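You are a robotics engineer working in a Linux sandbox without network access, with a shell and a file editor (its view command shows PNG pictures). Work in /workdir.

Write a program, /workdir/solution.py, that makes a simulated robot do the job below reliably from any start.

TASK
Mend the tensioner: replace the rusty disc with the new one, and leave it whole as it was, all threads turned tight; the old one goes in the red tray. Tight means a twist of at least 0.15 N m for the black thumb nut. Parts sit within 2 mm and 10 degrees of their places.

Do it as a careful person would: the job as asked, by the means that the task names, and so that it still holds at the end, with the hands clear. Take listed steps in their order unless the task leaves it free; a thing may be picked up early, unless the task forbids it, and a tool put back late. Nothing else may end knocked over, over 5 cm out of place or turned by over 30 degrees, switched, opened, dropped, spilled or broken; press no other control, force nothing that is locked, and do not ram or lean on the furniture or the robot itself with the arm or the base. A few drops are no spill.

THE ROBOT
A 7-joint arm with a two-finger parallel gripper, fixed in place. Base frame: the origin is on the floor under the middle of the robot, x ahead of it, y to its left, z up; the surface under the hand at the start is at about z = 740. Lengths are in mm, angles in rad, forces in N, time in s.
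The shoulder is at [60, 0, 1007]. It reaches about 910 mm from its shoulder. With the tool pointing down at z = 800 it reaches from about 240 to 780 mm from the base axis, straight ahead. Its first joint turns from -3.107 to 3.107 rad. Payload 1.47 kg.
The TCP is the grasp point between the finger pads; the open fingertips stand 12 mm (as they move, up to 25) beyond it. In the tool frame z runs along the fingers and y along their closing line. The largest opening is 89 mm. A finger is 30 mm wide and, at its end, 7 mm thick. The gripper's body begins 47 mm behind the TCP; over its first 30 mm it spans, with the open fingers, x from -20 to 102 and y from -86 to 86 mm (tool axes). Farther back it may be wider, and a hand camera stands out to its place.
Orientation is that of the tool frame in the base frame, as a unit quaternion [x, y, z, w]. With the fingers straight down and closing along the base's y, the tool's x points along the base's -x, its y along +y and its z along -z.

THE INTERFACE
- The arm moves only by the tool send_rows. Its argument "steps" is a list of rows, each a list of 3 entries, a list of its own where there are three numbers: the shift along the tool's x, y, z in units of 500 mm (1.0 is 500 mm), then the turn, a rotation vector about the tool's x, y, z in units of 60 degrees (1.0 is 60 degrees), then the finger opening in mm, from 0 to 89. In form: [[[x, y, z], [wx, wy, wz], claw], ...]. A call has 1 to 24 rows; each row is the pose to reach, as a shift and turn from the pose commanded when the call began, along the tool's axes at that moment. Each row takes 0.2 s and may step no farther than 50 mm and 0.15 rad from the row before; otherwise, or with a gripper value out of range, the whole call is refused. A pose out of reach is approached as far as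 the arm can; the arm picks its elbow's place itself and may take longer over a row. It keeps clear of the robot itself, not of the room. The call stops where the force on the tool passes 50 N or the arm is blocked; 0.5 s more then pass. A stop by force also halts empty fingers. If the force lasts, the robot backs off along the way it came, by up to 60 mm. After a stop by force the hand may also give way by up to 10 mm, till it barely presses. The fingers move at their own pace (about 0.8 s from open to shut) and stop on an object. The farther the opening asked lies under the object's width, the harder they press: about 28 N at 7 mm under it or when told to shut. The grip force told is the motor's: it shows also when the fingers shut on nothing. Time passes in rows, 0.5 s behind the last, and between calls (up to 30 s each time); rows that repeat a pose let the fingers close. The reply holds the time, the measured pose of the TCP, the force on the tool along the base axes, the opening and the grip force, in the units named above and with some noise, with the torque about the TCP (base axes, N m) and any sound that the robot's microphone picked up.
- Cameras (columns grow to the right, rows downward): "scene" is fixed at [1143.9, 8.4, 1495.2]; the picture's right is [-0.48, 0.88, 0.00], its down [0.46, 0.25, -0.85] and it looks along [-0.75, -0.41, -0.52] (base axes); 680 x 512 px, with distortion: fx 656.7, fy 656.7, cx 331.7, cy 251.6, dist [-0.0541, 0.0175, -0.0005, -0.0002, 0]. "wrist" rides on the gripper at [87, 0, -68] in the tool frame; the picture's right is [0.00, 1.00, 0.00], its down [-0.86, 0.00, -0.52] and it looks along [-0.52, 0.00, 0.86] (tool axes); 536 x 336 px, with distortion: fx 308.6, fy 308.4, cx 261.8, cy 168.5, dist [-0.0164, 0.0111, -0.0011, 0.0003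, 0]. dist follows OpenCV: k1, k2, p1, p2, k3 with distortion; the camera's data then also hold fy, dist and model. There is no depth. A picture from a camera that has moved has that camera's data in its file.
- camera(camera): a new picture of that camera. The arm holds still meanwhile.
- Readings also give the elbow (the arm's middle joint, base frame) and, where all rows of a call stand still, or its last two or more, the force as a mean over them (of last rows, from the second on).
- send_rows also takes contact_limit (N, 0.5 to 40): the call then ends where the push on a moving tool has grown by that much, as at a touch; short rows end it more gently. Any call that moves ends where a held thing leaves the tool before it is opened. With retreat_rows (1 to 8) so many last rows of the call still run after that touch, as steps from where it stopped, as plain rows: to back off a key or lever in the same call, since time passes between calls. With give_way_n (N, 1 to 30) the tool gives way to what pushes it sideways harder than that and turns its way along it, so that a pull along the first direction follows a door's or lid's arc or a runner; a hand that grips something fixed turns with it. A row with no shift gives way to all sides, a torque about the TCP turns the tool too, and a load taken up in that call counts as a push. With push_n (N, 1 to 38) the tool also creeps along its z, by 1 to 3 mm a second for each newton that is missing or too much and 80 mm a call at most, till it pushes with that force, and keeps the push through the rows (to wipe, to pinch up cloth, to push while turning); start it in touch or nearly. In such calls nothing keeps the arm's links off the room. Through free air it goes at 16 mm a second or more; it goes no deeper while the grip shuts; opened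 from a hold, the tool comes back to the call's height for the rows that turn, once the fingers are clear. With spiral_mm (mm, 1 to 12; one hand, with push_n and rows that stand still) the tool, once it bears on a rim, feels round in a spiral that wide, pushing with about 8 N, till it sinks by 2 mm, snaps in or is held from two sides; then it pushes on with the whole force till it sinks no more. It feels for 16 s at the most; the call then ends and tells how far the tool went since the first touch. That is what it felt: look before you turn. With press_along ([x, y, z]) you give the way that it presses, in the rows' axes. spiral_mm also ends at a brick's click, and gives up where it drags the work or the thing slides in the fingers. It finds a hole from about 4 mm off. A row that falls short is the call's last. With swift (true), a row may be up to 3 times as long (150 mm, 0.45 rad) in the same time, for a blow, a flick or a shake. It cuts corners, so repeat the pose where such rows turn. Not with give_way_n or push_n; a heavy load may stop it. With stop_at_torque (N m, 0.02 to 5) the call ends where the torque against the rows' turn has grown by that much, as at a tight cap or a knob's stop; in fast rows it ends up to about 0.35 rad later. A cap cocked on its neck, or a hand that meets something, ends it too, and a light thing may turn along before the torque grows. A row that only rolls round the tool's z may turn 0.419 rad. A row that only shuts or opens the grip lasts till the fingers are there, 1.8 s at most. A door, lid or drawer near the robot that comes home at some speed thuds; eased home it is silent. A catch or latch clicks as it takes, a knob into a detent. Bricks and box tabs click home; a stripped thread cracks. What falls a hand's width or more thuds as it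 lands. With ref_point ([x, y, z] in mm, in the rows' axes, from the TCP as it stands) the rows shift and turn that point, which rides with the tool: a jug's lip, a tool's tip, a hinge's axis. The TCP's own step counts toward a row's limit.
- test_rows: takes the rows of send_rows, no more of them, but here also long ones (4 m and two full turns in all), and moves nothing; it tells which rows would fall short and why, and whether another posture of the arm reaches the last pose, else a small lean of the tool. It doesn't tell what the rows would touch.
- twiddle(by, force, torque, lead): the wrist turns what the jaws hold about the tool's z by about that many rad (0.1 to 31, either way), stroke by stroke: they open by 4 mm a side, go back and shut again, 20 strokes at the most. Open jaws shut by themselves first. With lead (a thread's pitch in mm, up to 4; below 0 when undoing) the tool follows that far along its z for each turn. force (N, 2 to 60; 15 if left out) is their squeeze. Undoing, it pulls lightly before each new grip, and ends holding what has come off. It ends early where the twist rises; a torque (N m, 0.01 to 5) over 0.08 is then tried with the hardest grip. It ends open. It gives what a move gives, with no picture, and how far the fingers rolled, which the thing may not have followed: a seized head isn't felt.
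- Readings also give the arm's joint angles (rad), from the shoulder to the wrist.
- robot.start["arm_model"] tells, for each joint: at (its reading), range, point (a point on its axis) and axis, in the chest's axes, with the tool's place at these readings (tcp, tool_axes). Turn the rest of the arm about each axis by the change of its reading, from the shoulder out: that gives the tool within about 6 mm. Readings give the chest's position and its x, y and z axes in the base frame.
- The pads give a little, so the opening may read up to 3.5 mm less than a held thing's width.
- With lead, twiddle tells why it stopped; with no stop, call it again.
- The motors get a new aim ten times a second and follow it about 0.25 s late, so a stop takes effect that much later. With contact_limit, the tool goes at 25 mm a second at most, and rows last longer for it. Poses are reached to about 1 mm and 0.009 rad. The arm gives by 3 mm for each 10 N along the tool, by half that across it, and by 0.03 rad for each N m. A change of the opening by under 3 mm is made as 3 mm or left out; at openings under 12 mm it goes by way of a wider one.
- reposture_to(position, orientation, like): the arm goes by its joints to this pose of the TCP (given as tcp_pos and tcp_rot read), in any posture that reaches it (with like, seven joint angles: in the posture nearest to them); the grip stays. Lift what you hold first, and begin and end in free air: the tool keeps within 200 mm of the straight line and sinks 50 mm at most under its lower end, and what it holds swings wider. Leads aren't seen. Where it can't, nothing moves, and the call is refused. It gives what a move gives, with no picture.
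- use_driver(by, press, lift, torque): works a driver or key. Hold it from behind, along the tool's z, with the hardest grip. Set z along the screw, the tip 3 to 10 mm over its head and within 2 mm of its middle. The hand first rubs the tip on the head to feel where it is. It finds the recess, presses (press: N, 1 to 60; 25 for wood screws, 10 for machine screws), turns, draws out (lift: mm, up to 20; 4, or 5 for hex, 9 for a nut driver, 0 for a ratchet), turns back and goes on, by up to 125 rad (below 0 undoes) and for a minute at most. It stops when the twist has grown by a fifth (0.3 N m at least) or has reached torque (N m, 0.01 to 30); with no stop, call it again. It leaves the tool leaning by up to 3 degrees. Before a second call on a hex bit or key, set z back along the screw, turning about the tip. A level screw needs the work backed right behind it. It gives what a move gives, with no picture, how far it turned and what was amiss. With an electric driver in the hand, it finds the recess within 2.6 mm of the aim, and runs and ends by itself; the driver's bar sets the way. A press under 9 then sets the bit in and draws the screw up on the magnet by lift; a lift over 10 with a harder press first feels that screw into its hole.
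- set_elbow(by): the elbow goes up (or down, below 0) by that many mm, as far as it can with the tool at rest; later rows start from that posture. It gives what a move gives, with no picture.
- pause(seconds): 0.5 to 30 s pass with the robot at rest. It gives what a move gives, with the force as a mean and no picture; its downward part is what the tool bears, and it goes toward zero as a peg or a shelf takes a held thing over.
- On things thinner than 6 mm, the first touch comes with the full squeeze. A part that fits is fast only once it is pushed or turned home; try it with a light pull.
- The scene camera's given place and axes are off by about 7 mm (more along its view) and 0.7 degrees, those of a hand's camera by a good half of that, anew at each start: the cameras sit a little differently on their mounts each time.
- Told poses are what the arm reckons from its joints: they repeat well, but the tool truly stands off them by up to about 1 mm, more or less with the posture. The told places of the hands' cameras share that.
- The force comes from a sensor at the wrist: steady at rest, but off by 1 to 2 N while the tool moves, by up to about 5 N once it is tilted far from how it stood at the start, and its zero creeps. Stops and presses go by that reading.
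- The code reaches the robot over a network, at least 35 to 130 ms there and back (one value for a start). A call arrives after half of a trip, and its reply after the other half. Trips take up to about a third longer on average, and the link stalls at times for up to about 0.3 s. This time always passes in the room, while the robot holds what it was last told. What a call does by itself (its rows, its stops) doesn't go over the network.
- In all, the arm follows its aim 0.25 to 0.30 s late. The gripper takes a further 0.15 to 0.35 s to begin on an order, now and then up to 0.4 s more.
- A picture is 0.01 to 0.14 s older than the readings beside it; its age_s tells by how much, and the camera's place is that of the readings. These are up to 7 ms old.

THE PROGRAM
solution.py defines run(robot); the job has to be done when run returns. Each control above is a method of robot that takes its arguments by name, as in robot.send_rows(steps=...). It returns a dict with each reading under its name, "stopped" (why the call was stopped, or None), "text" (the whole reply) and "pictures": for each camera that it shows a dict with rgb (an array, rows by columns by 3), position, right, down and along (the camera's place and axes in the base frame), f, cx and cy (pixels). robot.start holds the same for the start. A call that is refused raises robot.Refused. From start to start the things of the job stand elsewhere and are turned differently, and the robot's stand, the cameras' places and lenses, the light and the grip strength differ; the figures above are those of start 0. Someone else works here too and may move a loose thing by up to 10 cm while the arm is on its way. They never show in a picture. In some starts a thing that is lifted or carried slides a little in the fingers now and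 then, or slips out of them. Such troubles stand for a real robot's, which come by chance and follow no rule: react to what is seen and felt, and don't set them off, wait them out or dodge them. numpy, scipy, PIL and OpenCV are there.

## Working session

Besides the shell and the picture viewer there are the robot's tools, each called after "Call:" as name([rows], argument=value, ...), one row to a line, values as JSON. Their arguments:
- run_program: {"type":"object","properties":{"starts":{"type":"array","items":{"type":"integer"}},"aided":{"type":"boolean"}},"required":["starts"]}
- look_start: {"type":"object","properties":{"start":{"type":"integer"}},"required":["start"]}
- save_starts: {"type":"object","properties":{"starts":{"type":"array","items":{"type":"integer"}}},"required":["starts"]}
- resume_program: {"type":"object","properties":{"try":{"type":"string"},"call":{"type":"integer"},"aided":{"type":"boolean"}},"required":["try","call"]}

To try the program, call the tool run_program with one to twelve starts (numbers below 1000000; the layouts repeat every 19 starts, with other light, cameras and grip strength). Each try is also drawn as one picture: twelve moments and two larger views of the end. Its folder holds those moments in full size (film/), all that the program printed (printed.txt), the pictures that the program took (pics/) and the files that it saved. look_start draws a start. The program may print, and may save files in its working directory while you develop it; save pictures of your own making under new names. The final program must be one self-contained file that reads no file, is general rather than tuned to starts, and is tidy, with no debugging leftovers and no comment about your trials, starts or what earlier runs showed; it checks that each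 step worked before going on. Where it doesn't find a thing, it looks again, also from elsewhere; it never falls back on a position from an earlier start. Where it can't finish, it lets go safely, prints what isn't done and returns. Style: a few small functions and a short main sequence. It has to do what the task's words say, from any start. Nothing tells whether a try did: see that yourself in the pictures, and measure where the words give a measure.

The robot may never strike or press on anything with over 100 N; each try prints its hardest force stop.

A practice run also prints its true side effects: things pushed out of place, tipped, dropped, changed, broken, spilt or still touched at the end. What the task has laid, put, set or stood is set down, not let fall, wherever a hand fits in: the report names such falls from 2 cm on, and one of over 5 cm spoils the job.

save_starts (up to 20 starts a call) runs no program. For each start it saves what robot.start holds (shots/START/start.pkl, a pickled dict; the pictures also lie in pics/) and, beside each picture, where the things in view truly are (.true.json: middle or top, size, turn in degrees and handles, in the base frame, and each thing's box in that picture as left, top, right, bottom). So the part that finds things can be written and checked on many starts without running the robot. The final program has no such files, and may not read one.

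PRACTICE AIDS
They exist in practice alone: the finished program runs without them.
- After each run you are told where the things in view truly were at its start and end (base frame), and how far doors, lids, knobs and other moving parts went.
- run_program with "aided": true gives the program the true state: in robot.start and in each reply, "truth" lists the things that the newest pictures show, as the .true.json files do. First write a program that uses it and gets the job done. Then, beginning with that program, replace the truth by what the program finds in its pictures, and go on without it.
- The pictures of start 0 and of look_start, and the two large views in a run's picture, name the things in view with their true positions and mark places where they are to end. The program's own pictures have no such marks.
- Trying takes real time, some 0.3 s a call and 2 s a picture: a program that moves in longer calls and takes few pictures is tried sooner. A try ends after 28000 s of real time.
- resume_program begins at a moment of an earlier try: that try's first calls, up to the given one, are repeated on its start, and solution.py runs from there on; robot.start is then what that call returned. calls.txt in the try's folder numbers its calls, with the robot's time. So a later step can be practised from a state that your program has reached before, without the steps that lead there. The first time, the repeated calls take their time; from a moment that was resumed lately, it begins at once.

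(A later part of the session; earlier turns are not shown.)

View /workdir/pics/m0.png

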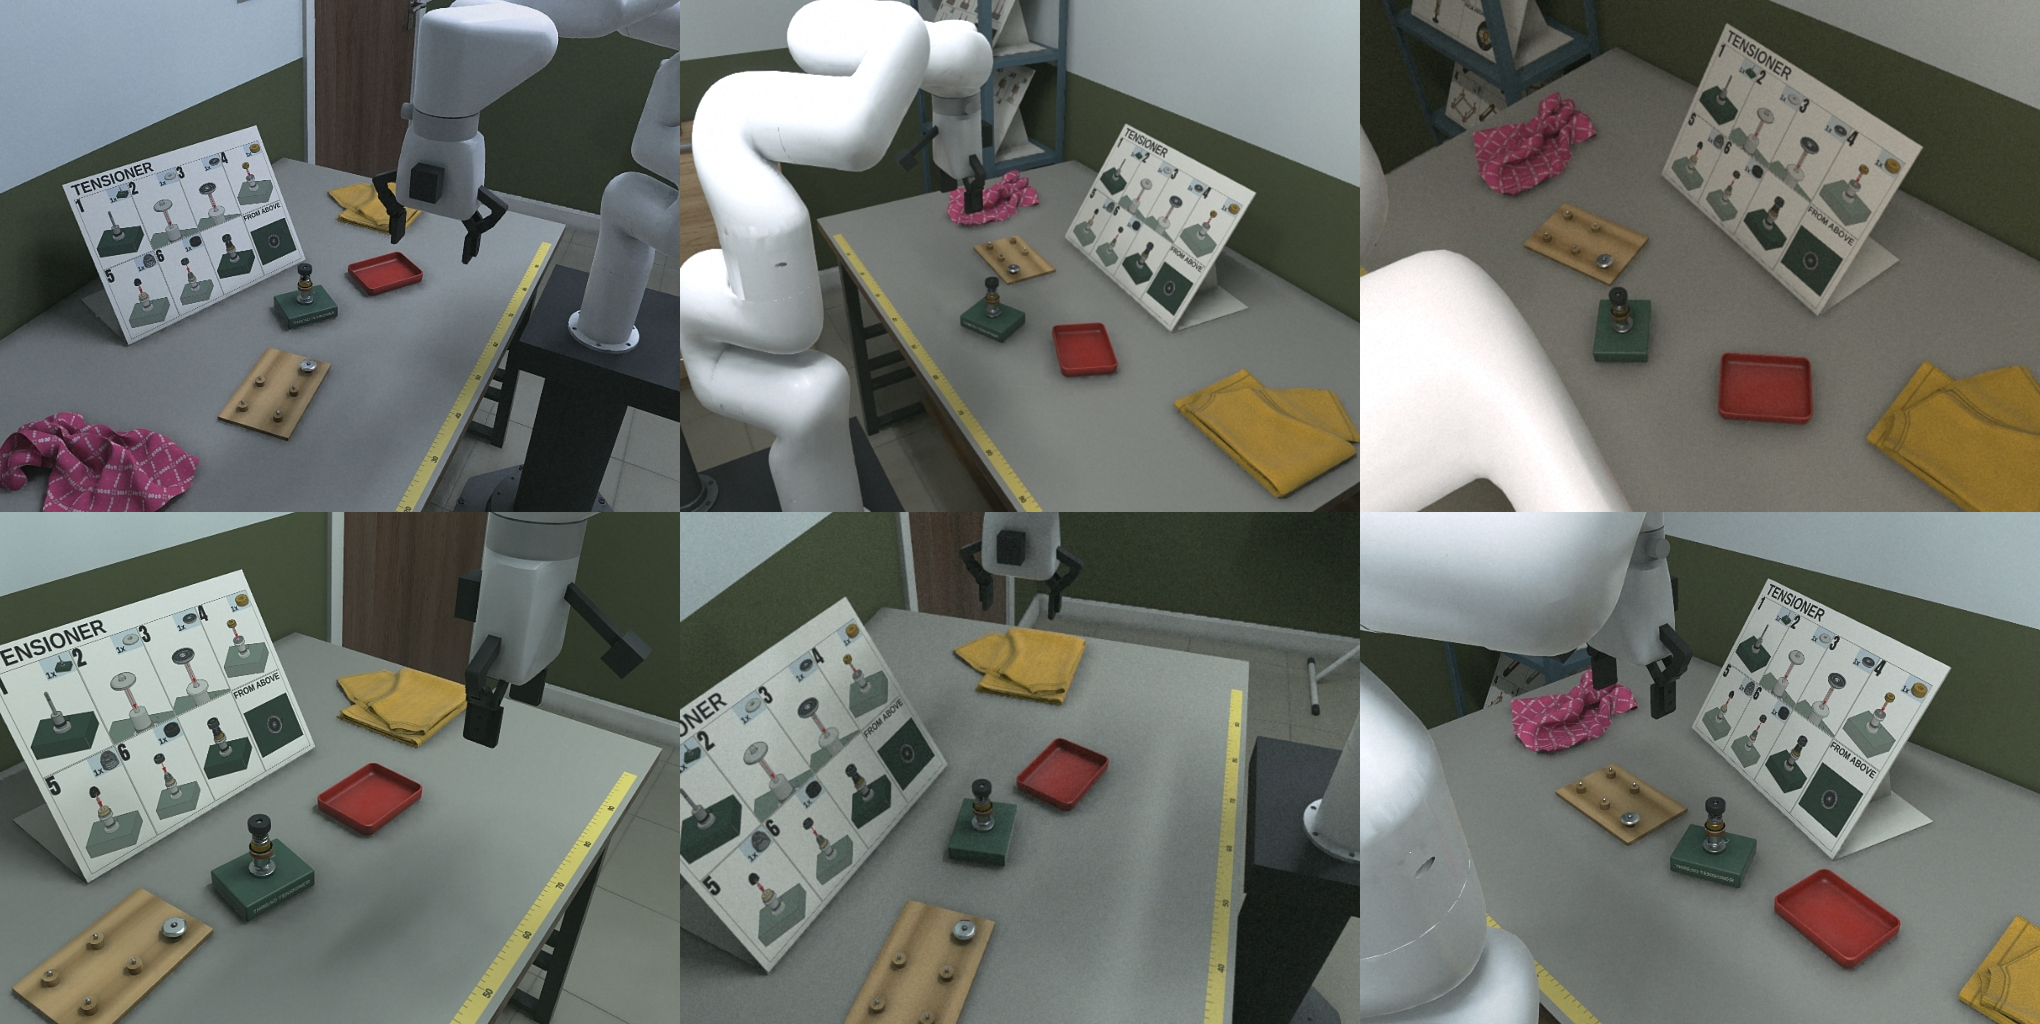

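View /workdir/pics/m1.png

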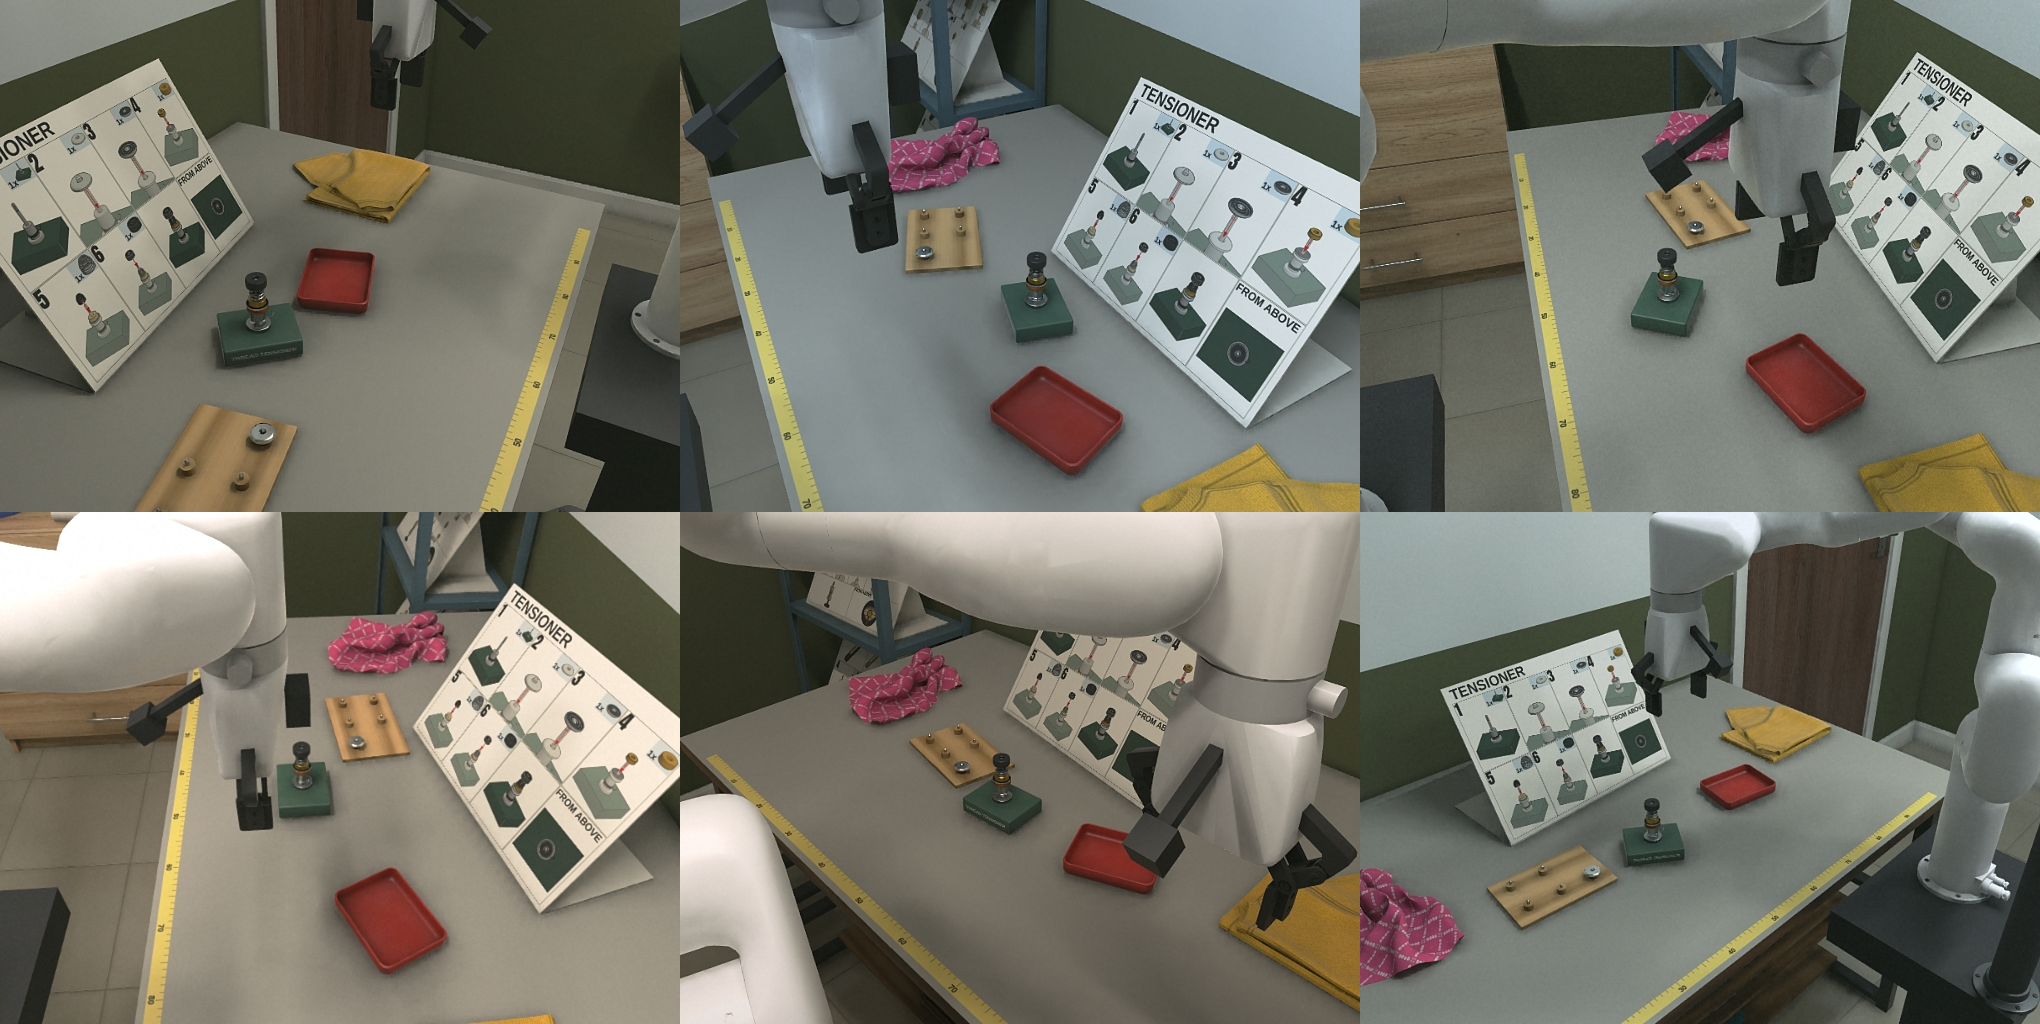

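View /workdir/pics/m2.png

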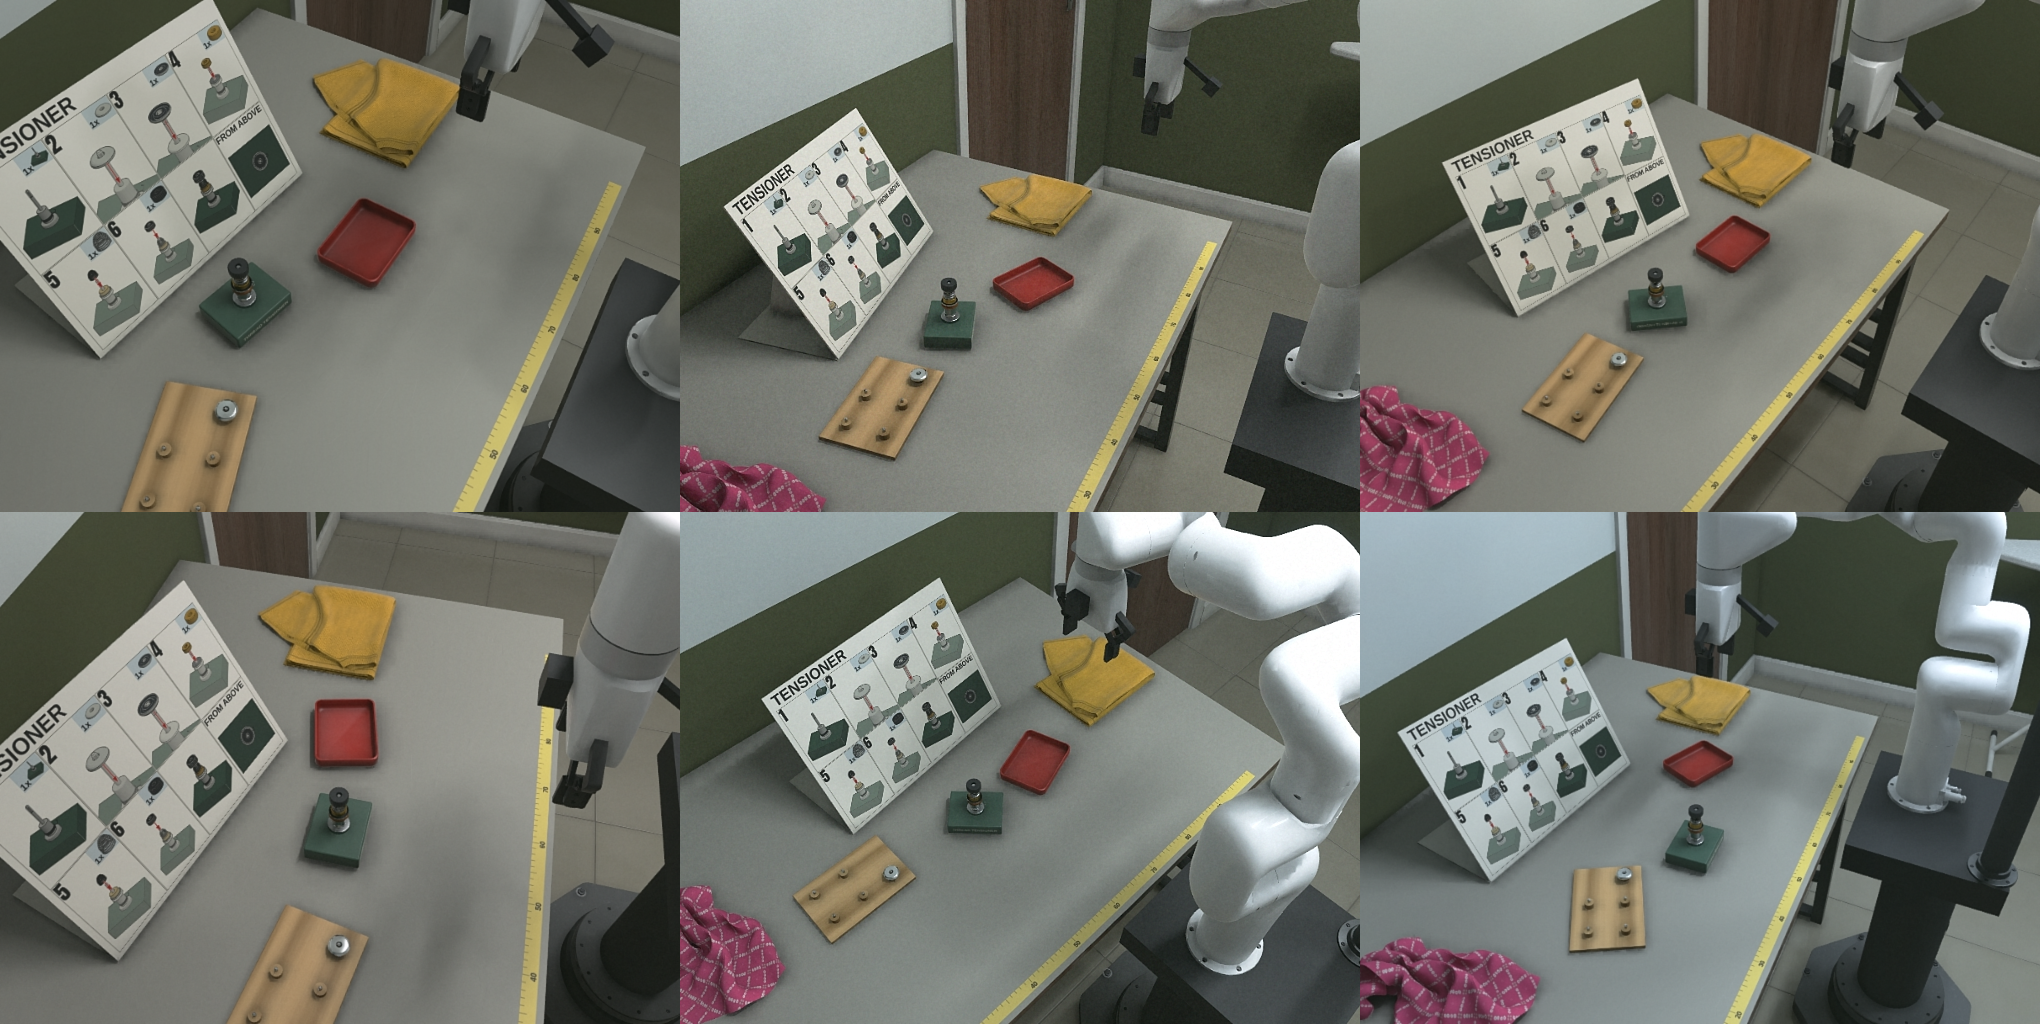

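```bash
mkdir -p /workdir/dev; cd /workdir; cat > dev/base.py <<'EOF'
import numpy as np, cv2, pickle
from scipy.spatial.transform import Rotation as Rot

def down(yaw, lean=0.0):
    return (Rot.from_euler('z', yaw) * Rot.from_euler('y', np.pi - lean)).as_matrix()

class Arm:
    def __init__(s, robot):
        s.robot = robot; s.note(robot.start); s.claw = 89.0
        s.cp, s.cR = s.p.copy(), s.R.copy(); s.n = 0
    def note(s, r):
        s.r = r
        s.p = np.array(r['tcp_pos'], float); s.R = Rot.from_quat(r['tcp_rot']).as_matrix()
        s.f = np.array(r['ft_force'], float); s.w = r['gripper_width']
        return r
    def log(s, tag=''):
        r = s.r
        print(tag, 't', r['time_s'], 'p', s.p, 'err', np.round(s.p - s.cp, 2), 'rerr', np.round(Rot.from_matrix(s.R @ s.cR.T).as_rotvec(), 4), 'F', r['ft_force'], 'T', r['ft_torque'], 'w', s.w, 'ff', r['finger_force'], 'j', r['joint angles'], 'stop', r['stopped'])
    def go(s, p=None, R=None, claw=None, step=40., hold=0, **kw):
        p = s.cp if p is None else np.array(p, float); R = s.cR if R is None else R
        if claw is not None: s.claw = claw
        while True:
            d = s.cR.T @ (p - s.cp); w = Rot.from_matrix(s.cR.T @ R).as_rotvec()
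            n = max(1, int(np.ceil(np.linalg.norm(d) / step)), int(np.ceil(np.linalg.norm(w) / .14)))
            m = min(n, 24 - hold)
            rows = [[list(d * k / n / 500), list(w * k / n / (np.pi / 3)), s.claw] for k in range(1, m + 1)]
            rows += rows[-1:] * hold
            r = s.note(s.robot.send_rows(steps=rows, **kw))
            s.cp, s.cR = s.cp + s.cR @ d * m / n, s.cR @ Rot.from_rotvec(w * m / n).as_matrix()
            if r['stopped']:
                s.cp = s.p.copy(); return r
            if m == n: return r
    def look(s, name, cam='wrist'):
        r = s.note(s.robot.camera(camera=cam))
        pickle.dump(r, open(name + '.pkl', 'wb'))
        return r['pictures'][cam]

def thing(r, name, low=False):
    c = [t for t in r['truth'] if t['name'] == name] if isinstance(r['truth'], list) else None
    if name == 'disc': c = [t for t in c if (t['centre'][2] < 780) == low]
    return np.array(c[0].get('centre', c[0].get('top')), float)
EOF
cat > dev/e1.py <<'EOF'
def run(robot):
    a = Arm(robot)
    print(robot.start['truth'])
    b = thing(robot.start, 'rusty disc'); d = thing(robot.start, 'disc', True)
    yaw = np.arctan2(b[1], b[0] - 60) - 1.2
    a.go([b[0], b[1], 960], down(yaw)); a.log('over'); print(a.r['text']); print(a.r.keys(), a.r['pictures'].keys())
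    a.look('a'); print(a.r['text'])
    for z in (900, 870, 850):
        a.go([b[0], b[1], z]); a.log('z'); a.look('z%d' % z)
    a.go([b[0], b[1], 900])
    for w in (60, 40, 28, 20, 0):
        a.go(claw=w, hold=2); a.log('w'); a.look('w%d' % w)
    a.go([d[0], d[1], 900], claw=89); a.look('board')
    a.go([d[0], d[1], 830]); a.look('board2')
    a.go([d[0], d[1], 795]); a.look('board3')
    a.go([d[0], d[1], 900])
    q = b + [-110, 0, 0]
    a.go([q[0], q[1], 900])
    for w in (89, 60, 45, 36, 28, 22, 16, 0):
        a.go([q[0], q[1], 772], claw=w, hold=3); a.log('pre')
        a.go([q[0], q[1], 745], step=2, contact_limit=3); a.log('touch %d' % w); print(a.r['text'])
        a.note(robot.pause(seconds=0.5)); a.log('pause')
        a.go([q[0], q[1], 772])
    a.go([q[0], q[1], 900])
EOF
cat dev/base.py dev/e1.py > solution.py
```

```text
(no output)
```

Call:
run_program(starts=[5], aided=true)

```text
start 5: the program crashed; ended at 2 s after 2 calls; force stops 0; side effects: none; picture: runs/002_start5/film.png
truly, at the start (base frame, mm): green service block middle [502.0, 175.0, 791.0], turned -66.0 degrees; disc middle [472.0, 316.0, 760.0], turned 89.0 degrees; disc middle [502.0, 175.0, 804.0], turned -66.0 degrees; brass pressure washer middle [502.0, 175.0, 810.0], turned -66.0 degrees; cone spring middle [502.0, 175.0, 822.0], turned -66.0 degrees; black thumb nut middle [502.0, 175.0, 837.0], turned -66.0 degrees; rusty disc middle [502.0, 175.0, 800.0], turned -66.0 degrees; red tray top [524.0, -9.0, 744.0], turned -98.0 degrees; peg board middle [503.0, 375.0, 752.0], turned -91.0 degrees; red tray middle [524.0, -9.0, 751.0], turned -98.0 degrees; tensioner leaflet middle [775.0, 228.0, 873.0], turned -108.0 degrees
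truly, at the end (base frame, mm): green service block middle [502.0, 175.0, 791.0], turned -66.0 degrees; disc middle [472.0, 316.0, 760.0], turned 89.0 degrees; disc middle [502.0, 175.0, 804.0], turned -66.0 degrees; brass pressure washer middle [502.0, 175.0, 810.0], turned -66.0 degrees; cone spring middle [502.0, 175.0, 822.0], turned -66.0 degrees; black thumb nut middle [502.0, 175.0, 837.0], turned -66.0 degrees; rusty disc middle [502.0, 175.0, 800.0], turned -66.0 degrees; red tray top [524.0, -9.0, 744.0], turned -98.0 degrees; red tray middle [524.0, -9.0, 751.0], turned -98.0 degrees; peg board middle [503.0, 375.0, 752.0], turned -91.0 degrees; tensioner leaflet middle [775.0, 228.0, 873.0], turned -108.0 degrees
66.0, 'tilt': 0, 'foot_top_z': [806.0, 814.0]}, {'name': 'cone spring', 'centre': [502.0, 175.0, 822.0], 'size': [19.0, 19.0, 16.0], 'yaw': -66.0, 'tilt': 0, 'foot_top_z': [814.0, 830.0]}, {'name': 'black thumb nut', 'centre': [502.0, 175.0, 837.0], 'size': [26.0, 26.0, 14.0], 'yaw': -66.0, 'tilt': 0, 'foot_top_z': [830.0, 844.0]}, {'name': 'rusty disc', 'centre': [502.0, 175.0, 800.0], 'size': [28.0, 28.0, 4.0], 'yaw': -66.0, 'tilt': 0, 'foot_top_z': [798.0, 802.0]}, {'name': 'red tray', 'top': [524.0, -9.0, 744.0], 'size': [116.0, 86.0], 'yaw': -98.0}, {'name': 'peg board', 'centre': [503.0, 375.0, 752.0], 'size': [180.0, 120.0, 25.0], 'yaw': -91.0, 'tilt': 0, 'foot_top_z': [740.0, 765.0]}, {'name': 'red tray', 'centre': [524.0, -9.0, 751.0], 'size': [130.0, 100.0, 22.0], 'yaw': -98.0, 'tilt': 0, 'foot_top_z': [740.0, 762.0]}, {'name': 'tensioner leaflet', 'centre': [775.0, 228.0, 873.0], 'size': [420.0, 193.0, 265.0], 'yaw': -108.0, 'tilt': 0, 'foot_top_z': [740.0, 1005.0]}]
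over t 1.9 p [502.2 174.  959.7] err [ 0.2 -1.  -0.3] rerr [-0.0008 -0.0018  0.0004] F [-0.5, -0.4, -0.3] T [0.05, -0.07, 0.01] w 89.0 ff 0.0 j [0.798, 0.028, -0.426, 2.033, 0.012, 1.08, -1.955] stop None
time_s: 1.9
tcp_pos: [502.2, 174.0, 959.7]
tcp_rot: [0.4, 0.917, 0.0, 0.001]
ft_force: [-0.5, -0.4, -0.3]
ft_torque: [0.05, -0.07, 0.01]
gripper_width: 89.0
finger_force: 0.0
joint angles: [0.798, 0.028, -0.426, 2.033, 0.012, 1.08, -1.955]
elbow: [115.0, 25.1, 1299.0]
joints allow a turn about the tool's z of: [4.887, -1.047]
chest position: [0.0, -0.1, 1007.0]
chest axes: [[1.0, 0.0, 0.0001], [0.0, 1.0, 0.0001], [-0.0001, -0.0001, 1.0]]
dict_keys(['stopped', 'text', 'time_s', 'tcp_pos', 'tcp_rot', 'ft_force', 'ft_torque', 'gripper_width', 'finger_force', 'joint angles', 'elbow', "joints allow a turn about the tool's z of", 'chest position', 'chest axes', 'truth', 'pictures']) dict_keys([])
Traceback (most recent call last):
  File "solution.py", line 48, in run
    a.look('a'); print(a.r['text'])
    ~~~~~~^^^^^
  File "solution.py", line 34, in look
    r = s.note(s.robot.camera(camera=cam))
  File "solution.py", line 13, in note
    s.p = np.array(r['tcp_pos'], float); s.R = Rot.from_quat(r['tcp_rot']).as_matrix()
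                   ~^^^^^^^^^^^
KeyError: 'tcp_pos'
```

```bash
cd /workdir; python3 - <<'EOF'
s=open('dev/base.py').read()
s=s.replace("""        r = s.note(s.robot.camera(camera=cam))
        pickle""","""        r = s.robot.camera(camera=cam); r['last'] = {k: v for k, v in s.r.items() if k != 'pictures'}; s.shot = r
        pickle""")
open('dev/base.py','w').write(s)
s=open('dev/e1.py').read()
s=s.replace("    print(robot.start['truth'])\n","").replace("; print(a.r['text']); print(a.r.keys(), a.r['pictures'].keys())","").replace("a.look('a'); print(a.r['text'])","a.look('a'); print(a.shot['text'], a.shot.keys())")
s=s.replace("a.log('touch %d' % w); print(a.r['text'])","a.log('touch %d' % w)")
open('dev/e1.py','w').write(s)
EOF
cat dev/base.py dev/e1.py > solution.py
```

```text
(no output)
```

Call:
run_program(starts=[5], aided=true)

```text
start 5: the program ran to its end; ended at 69 s after 60 calls; force stops 0; side effects: none; picture: runs/003_start5/film.png
truly, at the start (base frame, mm): green service block middle [502.0, 175.0, 791.0], turned -66.0 degrees; disc middle [472.0, 316.0, 760.0], turned 89.0 degrees; disc middle [502.0, 175.0, 804.0], turned -66.0 degrees; brass pressure washer middle [502.0, 175.0, 810.0], turned -66.0 degrees; cone spring middle [502.0, 175.0, 822.0], turned -66.0 degrees; black thumb nut middle [502.0, 175.0, 837.0], turned -66.0 degrees; rusty disc middle [502.0, 175.0, 800.0], turned -66.0 degrees; red tray top [524.0, -9.0, 744.0], turned -98.0 degrees; peg board middle [503.0, 375.0, 752.0], turned -91.0 degrees; red tray middle [524.0, -9.0, 751.0], turned -98.0 degrees; tensioner leaflet middle [775.0, 228.0, 873.0], turned -108.0 degrees
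truly, at the end (base frame, mm): green service block middle [502.0, 175.0, 791.0], turned -66.0 degrees; disc middle [472.0, 316.0, 760.0], turned 89.0 degrees; disc middle [502.0, 175.0, 804.0], turned -66.0 degrees; brass pressure washer middle [502.0, 175.0, 810.0], turned -66.0 degrees; cone spring middle [502.0, 175.0, 822.0], turned -66.0 degrees; black thumb nut middle [502.0, 175.0, 837.0], turned -66.0 degrees; rusty disc middle [502.0, 175.0, 800.0], turned -66.0 degrees; red tray top [524.0, -9.0, 744.0], turned -98.0 degrees; red tray middle [524.0, -9.0, 751.0], turned -98.0 degrees; peg board middle [503.0, 375.0, 752.0], turned -91.0 degrees; tensioner leaflet middle [775.0, 228.0, 873.0], turned -108.0 degrees
e row's line, as far along as the tool got
pause t 50.1 p [392.  175.5 764.6] err [0.  0.  0.1] rerr [ 0.      0.     -0.0004] F [0.2, -0.2, 0.2] T [0.01, 0.01, 0.01] w 27.5 ff 0.1 j [0.871, 0.131, -0.368, 2.595, 0.112, 0.426, -1.913] stop None
pre t 52.7 p [391.3 174.6 772. ] err [-0.7 -0.4  0. ] rerr [ 0.      0.     -0.0004] F [-0.2, 0.1, 0.2] T [-0.01, -0.03, 0.01] w 21.8 ff 0.0 j [0.873, 0.101, -0.375, 2.597, 0.084, 0.45, -1.895] stop None
touch 22 t 54.4 p [391.7 174.5 764.7] err [0. 0. 0.] rerr [ 0.      0.     -0.0004] F [-0.3, -0.2, 0.7] T [0.04, -0.05, 0.02] w 21.8 ff 0.0 j [0.866, 0.127, -0.365, 2.597, 0.108, 0.428, -1.913] stop stopped in row 6: the force on the tool changed by as much as was asked; the commanded pose now lies on the row's line, as far along as the tool got
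pause t 55.5 p [391.6 174.5 764.7] err [-0.1  0.   0. ] rerr [ 0.      0.     -0.0004] F [-0.1, -0.2, 0.4] T [0.04, -0.04, 0.01] w 21.8 ff 0.0 j [0.866, 0.127, -0.365, 2.597, 0.108, 0.426, -1.913] stop None
pre t 57.9 p [392.  175.1 772. ] err [0.  0.1 0. ] rerr [ 0.      0.     -0.0004] F [-0.1, 0.3, 0.0] T [-0.04, -0.01, 0.01] w 15.7 ff 0.1 j [0.869, 0.105, -0.37, 2.595, 0.086, 0.45, -1.895] stop None
touch 16 t 59.6 p [392.3 175.3 764.7] err [0. 0. 0.] rerr [ 0.      0.     -0.0004] F [0.3, 0.2, 0.7] T [-0.02, 0.04, 0.01] w 15.7 ff 0.1 j [0.862, 0.131, -0.36, 2.594, 0.108, 0.428, -1.913] stop stopped in row 6: the force on the tool changed by as much as was asked; the commanded pose now lies on the row's line, as far along as the tool got
pause t 60.7 p [392.2 175.2 764.7] err [-0.1 -0.1  0. ] rerr [ 0.      0.     -0.0004] F [0.1, 0.0, 0.3] T [0.0, 0.01, 0.01] w 15.7 ff 0.0 j [0.862, 0.129, -0.36, 2.594, 0.108, 0.428, -1.913] stop None
pre t 63.5 p [392.1 174.8 771.9] err [ 0.1 -0.2 -0.1] rerr [ 0.      0.     -0.0004] F [-0.2, -0.4, 0.1] T [0.05, -0.03, 0.01] w 0.0 ff 22.8 j [0.864, 0.103, -0.367, 2.595, 0.084, 0.45, -1.895] stop None
touch 0 t 65.3 p [391.8 175.2 763.9] err [0. 0. 0.] rerr [ 0.      0.     -0.0004] F [0.1, -0.1, 0.1] T [0.04, 0.0, 0.01] w 0.0 ff 22.9 j [0.857, 0.133, -0.354, 2.595, 0.11, 0.424, -1.913] stop stopped in row 6: the force on the tool changed by as much as was asked; the commanded pose now lies on the row's line, as far along as the tool got
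pause t 66.3 p [391.7 175.  763.9] err [-0.1 -0.2  0. ] rerr [ 0.      0.     -0.0004] F [0.1, 0.1, 0.3] T [0.0, 0.02, 0.01] w 0.0 ff 22.7 j [0.857, 0.131, -0.354, 2.595, 0.11, 0.424, -1.913] stop None
```

```bash
cd /workdir; ls runs/003_start5 runs/003_start5/pics; cut -c1-190 runs/003_start5/printed.txt; python3 -c "
import cv2,numpy as np,pickle
n=['a','z900','z870','z850','w60','w40','w28','w20','w0','board','board2','board3']
ims=[pickle.load(open(f'runs/003_start5/{x}.pkl','rb'))['pictures']['wrist']['rgb'][...,::-1] for x in n]
cv2.imwrite('pics/a.png',np.vstack([np.hstack(ims[i:i+3]) for i in range(0,12,3)]))
"
```

```text
runs/003_start5:
a.pkl
board.pkl
board2.pkl
board3.pkl
calls.txt
film
film.png
pics
printed.txt
solution.py
w0.pkl
w20.pkl
w28.pkl
w40.pkl
w60.pkl
z850.pkl
z870.pkl
z900.pkl

runs/003_start5/pics:
000_scene.json
000_scene.png
000_wrist.json
000_wrist.png
002_wrist.json
002_wrist.png
004_wrist.json
004_wrist.png
006_wrist.json
006_wrist.png
008_wrist.json
008_wrist.png
012_wrist.json
012_wrist.png
014_wrist.json
014_wrist.png
017_wrist.json
017_wrist.png
019_wrist.json
019_wrist.png
021_wrist.json
021_wrist.png
024_wrist.json
024_wrist.png
026_wrist.json
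026_wrist.png
028_wrist.json
028_wrist.png
over t 1.9 p [502.2 174.  959.7] err [ 0.2 -1.  -0.3] rerr [-0.0008 -0.0018  0.0004] F [-0.5, -0.4, -0.3] T [0.05, -0.07, 0.01] w 89.0 ff 0.0 j [0.798, 0.028, -0.426, 2.033, 0.012, 1.08, -1.
taken dict_keys(['stopped', 'text', 'taken', 'truth', 'pictures', 'last'])
z t 3.0 p [502.5 174.9 900.1] err [ 0.5 -0.1  0.1] rerr [0.     0.     0.0004] F [-0.1, 0.1, 0.1] T [-0.03, -0.04, 0.0] w 89.0 ff 0.1 j [0.78, 0.105, -0.412, 2.128, 0.052, 0.918, -1.981] sto
z t 3.9 p [502.4 174.5 870.1] err [ 0.4 -0.5  0.1] rerr [ 0.      0.     -0.0004] F [0.0, -0.2, 0.0] T [0.01, 0.0, 0.0] w 89.0 ff 0.0 j [0.768, 0.155, -0.401, 2.164, 0.08, 0.836, -2.002] sto
z t 4.8 p [502.4 175.3 849.7] err [ 0.4  0.3 -0.3] rerr [-0.0008 -0.0018  0.0004] F [-0.2, -0.2, -0.1] T [0.02, -0.04, 0.01] w 89.0 ff 0.1 j [0.759, 0.194, -0.391, 2.183, 0.105, 0.78, -2.018
w t 7.7 p [502.  174.9 899.6] err [ 0.  -0.1 -0.4] rerr [-0.0008 -0.0018  0.0004] F [0.0, 0.0, -0.1] T [0.0, -0.01, 0.01] w 60.2 ff 0.0 j [0.761, 0.103, -0.393, 2.133, 0.049, 0.913, -1.979] 
w t 9.6 p [502.  174.9 899.6] err [ 0.  -0.1 -0.4] rerr [-0.0008 -0.0018  0.0004] F [-0.2, 0.1, -0.2] T [-0.02, -0.04, 0.01] w 40.0 ff 0.1 j [0.761, 0.103, -0.393, 2.133, 0.049, 0.913, -1.97
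w t 11.2 p [502.  174.9 899.6] err [ 0.  -0.1 -0.4] rerr [-0.0008 -0.0018  0.0004] F [-0.3, 0.0, 0.1] T [0.0, -0.05, 0.01] w 28.2 ff 0.0 j [0.761, 0.103, -0.393, 2.133, 0.049, 0.913, -1.979]
w t 12.9 p [502.  174.9 899.6] err [ 0.  -0.1 -0.4] rerr [-0.0008 -0.0018  0.0004] F [-0.2, 0.1, -0.1] T [0.0, -0.03, 0.01] w 19.8 ff 0.1 j [0.761, 0.103, -0.393, 2.133, 0.049, 0.913, -1.979
w t 14.8 p [502.  174.9 899.6] err [ 0.  -0.1 -0.4] rerr [-0.0008 -0.0018  0.0004] F [-0.2, 0.1, 0.0] T [-0.01, -0.04, 0.01] w 0.0 ff 22.8 j [0.761, 0.103, -0.393, 2.133, 0.049, 0.913, -1.97
pre t 23.4 p [391.8 174.5 771.8] err [-0.2 -0.5 -0.2] rerr [ 0.      0.     -0.0023] F [-0.4, 0.0, -0.2] T [-0.01, -0.05, 0.0] w 89.0 ff 0.1 j [0.901, 0.105, -0.401, 2.597, 0.094, 0.45, -1.9
touch 89 t 26.5 p [392.3 175.3 752. ] err [0. 0. 0.] rerr [ 0.      0.     -0.0023] F [-0.1, -0.1, 0.6] T [0.0, 0.01, 0.01] w 89.0 ff 0.2 j [0.88, 0.178, -0.367, 2.59, 0.168, 0.389, -1.953] 
pause t 27.6 p [392.3 175.3 752.1] err [0.  0.  0.1] rerr [ 0.      0.     -0.0004] F [0.3, -0.3, 0.3] T [0.01, 0.03, 0.02] w 89.0 ff 0.5 j [0.88, 0.178, -0.367, 2.592, 0.168, 0.389, -1.953]
pre t 30.4 p [392.2 174.3 772.2] err [ 0.2 -0.7  0.2] rerr [ 0.0018 -0.0008 -0.0023] F [-0.1, 0.2, -0.2] T [-0.03, -0.01, 0.02] w 59.5 ff 0.0 j [0.89, 0.105, -0.394, 2.595, 0.091, 0.45, -1.8
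touch 60 t 32.6 p [392.  174.9 760.8] err [0. 0. 0.] rerr [ 0.      0.     -0.0023] F [0.1, -0.4, 0.7] T [0.02, 0.04, 0.02] w 59.5 ff 0.0 j [0.88, 0.145, -0.375, 2.595, 0.131, 0.415, -1.929]
pause t 33.6 p [391.9 174.9 760.9] err [-0.1  0.   0.1] rerr [ 0.      0.     -0.0004] F [-0.1, -0.3, 0.3] T [0.01, 0.0, 0.02] w 59.5 ff 0.7 j [0.88, 0.145, -0.375, 2.595, 0.131, 0.415, -1.9
pre t 36.2 p [391.7 174.6 771.5] err [-0.3 -0.4 -0.5] rerr [ 0.0018 -0.0008 -0.0004] F [0.0, 0.0, -0.3] T [0.01, 0.0, 0.02] w 44.8 ff 0.0 j [0.885, 0.105, -0.387, 2.597, 0.091, 0.447, -1.899
touch 45 t 38.1 p [391.8 174.7 763.2] err [0. 0. 0.] rerr [ 0.      0.     -0.0004] F [0.0, -0.1, 0.6] T [0.02, 0.02, 0.02] w 44.8 ff 0.2 j [0.878, 0.136, -0.374, 2.595, 0.119, 0.422, -1.92]
pause t 39.2 p [391.8 174.7 763.2] err [0. 0. 0.] rerr [ 0.      0.     -0.0004] F [0.2, -0.4, 0.5] T [0.03, 0.02, 0.02] w 44.8 ff 0.1 j [0.878, 0.134, -0.374, 2.595, 0.119, 0.422, -1.92] st
pre t 41.8 p [392.  175.2 771.5] err [ 0.   0.2 -0.5] rerr [ 0.0018 -0.0008 -0.0004] F [-0.2, 0.1, -0.4] T [-0.01, -0.05, 0.02] w 35.5 ff 0.1 j [0.881, 0.105, -0.382, 2.595, 0.089, 0.449, -1
touch 36 t 43.5 p [392.5 175.  764.2] err [0. 0. 0.] rerr [ 0.      0.     -0.0004] F [0.2, -0.1, 0.6] T [0.0, 0.0, 0.01] w 35.5 ff 0.1 j [0.874, 0.133, -0.372, 2.594, 0.115, 0.426, -1.916] 
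pause t 44.7 p [392.3 175.1 764.2] err [-0.2  0.1  0. ] rerr [ 0.      0.     -0.0004] F [0.0, 0.0, 0.4] T [-0.01, -0.01, 0.01] w 35.5 ff 0.1 j [0.874, 0.133, -0.372, 2.595, 0.115, 0.424, -1
pre t 47.3 p [391.8 174.9 771.4] err [-0.2 -0.1 -0.6] rerr [ 0.      0.     -0.0004] F [0.1, -0.3, 0.0] T [0.03, 0.01, 0.01] w 27.5 ff 0.0 j [0.876, 0.106, -0.379, 2.595, 0.089, 0.447, -1.89
touch 28 t 49.0 p [392.  175.5 764.5] err [0. 0. 0.] rerr [ 0.      0.     -0.0004] F [-0.1, 0.2, 0.7] T [-0.03, 0.0, 0.01] w 27.5 ff 0.2 j [0.871, 0.131, -0.368, 2.594, 0.112, 0.428, -1.913
pause t 50.1 p [392.  175.5 764.6] err [0.  0.  0.1] rerr [ 0.      0.     -0.0004] F [0.2, -0.2, 0.2] T [0.01, 0.01, 0.01] w 27.5 ff 0.1 j [0.871, 0.131, -0.368, 2.595, 0.112, 0.426, -1.913
pre t 52.7 p [391.3 174.6 772. ] err [-0.7 -0.4  0. ] rerr [ 0.      0.     -0.0004] F [-0.2, 0.1, 0.2] T [-0.01, -0.03, 0.01] w 21.8 ff 0.0 j [0.873, 0.101, -0.375, 2.597, 0.084, 0.45, -1.8
touch 22 t 54.4 p [391.7 174.5 764.7] err [0. 0. 0.] rerr [ 0.      0.     -0.0004] F [-0.3, -0.2, 0.7] T [0.04, -0.05, 0.02] w 21.8 ff 0.0 j [0.866, 0.127, -0.365, 2.597, 0.108, 0.428, -1.9
pause t 55.5 p [391.6 174.5 764.7] err [-0.1  0.   0. ] rerr [ 0.      0.     -0.0004] F [-0.1, -0.2, 0.4] T [0.04, -0.04, 0.01] w 21.8 ff 0.0 j [0.866, 0.127, -0.365, 2.597, 0.108, 0.426, -
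pre t 57.9 p [392.  175.1 772. ] err [0.  0.1 0. ] rerr [ 0.      0.     -0.0004] F [-0.1, 0.3, 0.0] T [-0.04, -0.01, 0.01] w 15.7 ff 0.1 j [0.869, 0.105, -0.37, 2.595, 0.086, 0.45, -1.895] 
touch 16 t 59.6 p [392.3 175.3 764.7] err [0. 0. 0.] rerr [ 0.      0.     -0.0004] F [0.3, 0.2, 0.7] T [-0.02, 0.04, 0.01] w 15.7 ff 0.1 j [0.862, 0.131, -0.36, 2.594, 0.108, 0.428, -1.913]
pause t 60.7 p [392.2 175.2 764.7] err [-0.1 -0.1  0. ] rerr [ 0.      0.     -0.0004] F [0.1, 0.0, 0.3] T [0.0, 0.01, 0.01] w 15.7 ff 0.0 j [0.862, 0.129, -0.36, 2.594, 0.108, 0.428, -1.913
pre t 63.5 p [392.1 174.8 771.9] err [ 0.1 -0.2 -0.1] rerr [ 0.      0.     -0.0004] F [-0.2, -0.4, 0.1] T [0.05, -0.03, 0.01] w 0.0 ff 22.8 j [0.864, 0.103, -0.367, 2.595, 0.084, 0.45, -1.8
touch 0 t 65.3 p [391.8 175.2 763.9] err [0. 0. 0.] rerr [ 0.      0.     -0.0004] F [0.1, -0.1, 0.1] T [0.04, 0.0, 0.01] w 0.0 ff 22.9 j [0.857, 0.133, -0.354, 2.595, 0.11, 0.424, -1.913] s
pause t 66.3 p [391.7 175.  763.9] err [-0.1 -0.2  0. ] rerr [ 0.      0.     -0.0004] F [0.1, 0.1, 0.3] T [0.0, 0.02, 0.01] w 0.0 ff 22.7 j [0.857, 0.131, -0.354, 2.595, 0.11, 0.424, -1.913
```

View /workdir/pics/a.png

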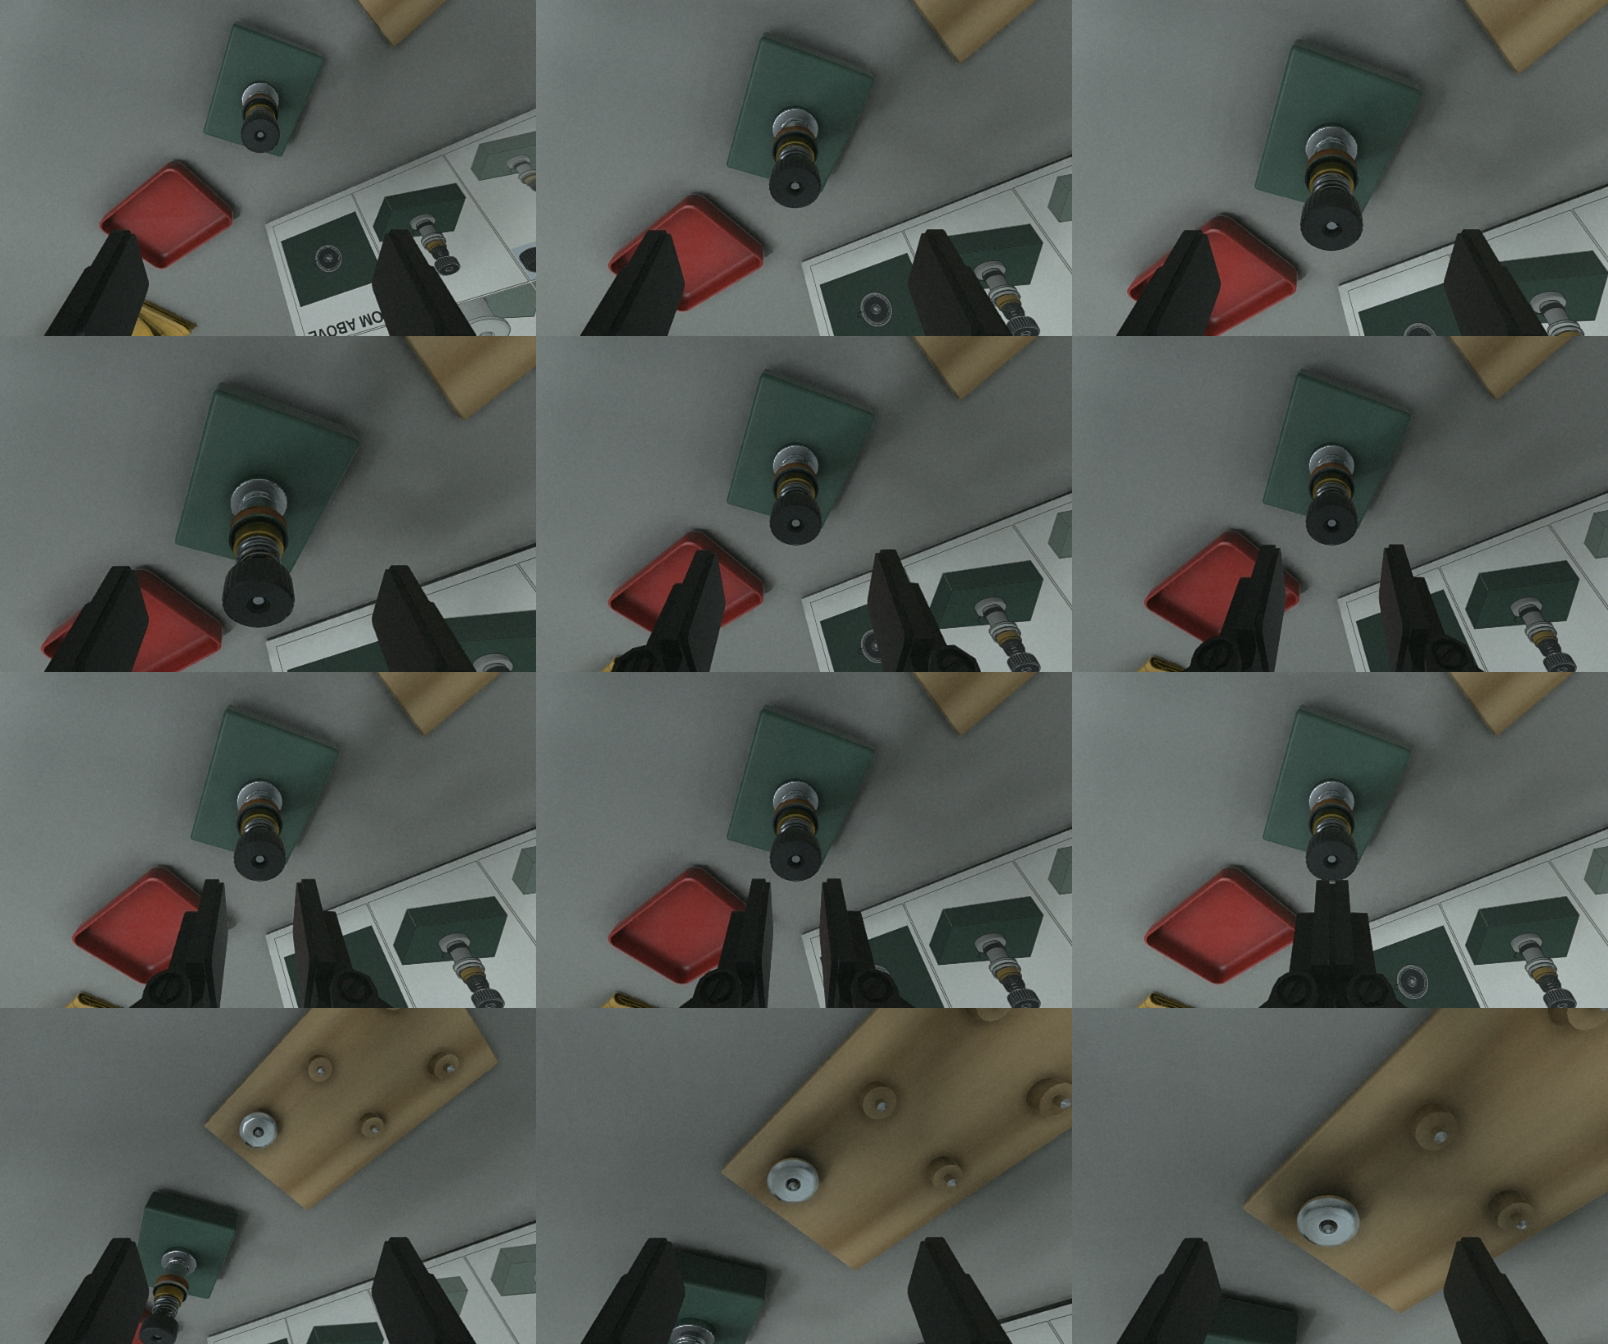

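```bash
cd /workdir; python3 -c "
import cv2,numpy as np,pickle
def L(x): return pickle.load(open(f'runs/003_start5/{x}.pkl','rb'))['pictures']['wrist']['rgb'][...,::-1]
def Z(im,x,y,w,h,k): 
    c=im[y:y+h,x:x+w].astype(np.float32)/255
    return (cv2.resize(c**0.7,None,fx=k,fy=k,interpolation=cv2.INTER_CUBIC).clip(0,1)*255).astype(np.uint8)
a=Z(L('z850'),200,135,120,165,6); b=Z(L('board3'),210,90,120,165,6); c=Z(L('board3'),350,90,120,165,6)
cv2.imwrite('pics/a.png',np.hstack([a,b,c]))
"
```

```text
(no output)
```

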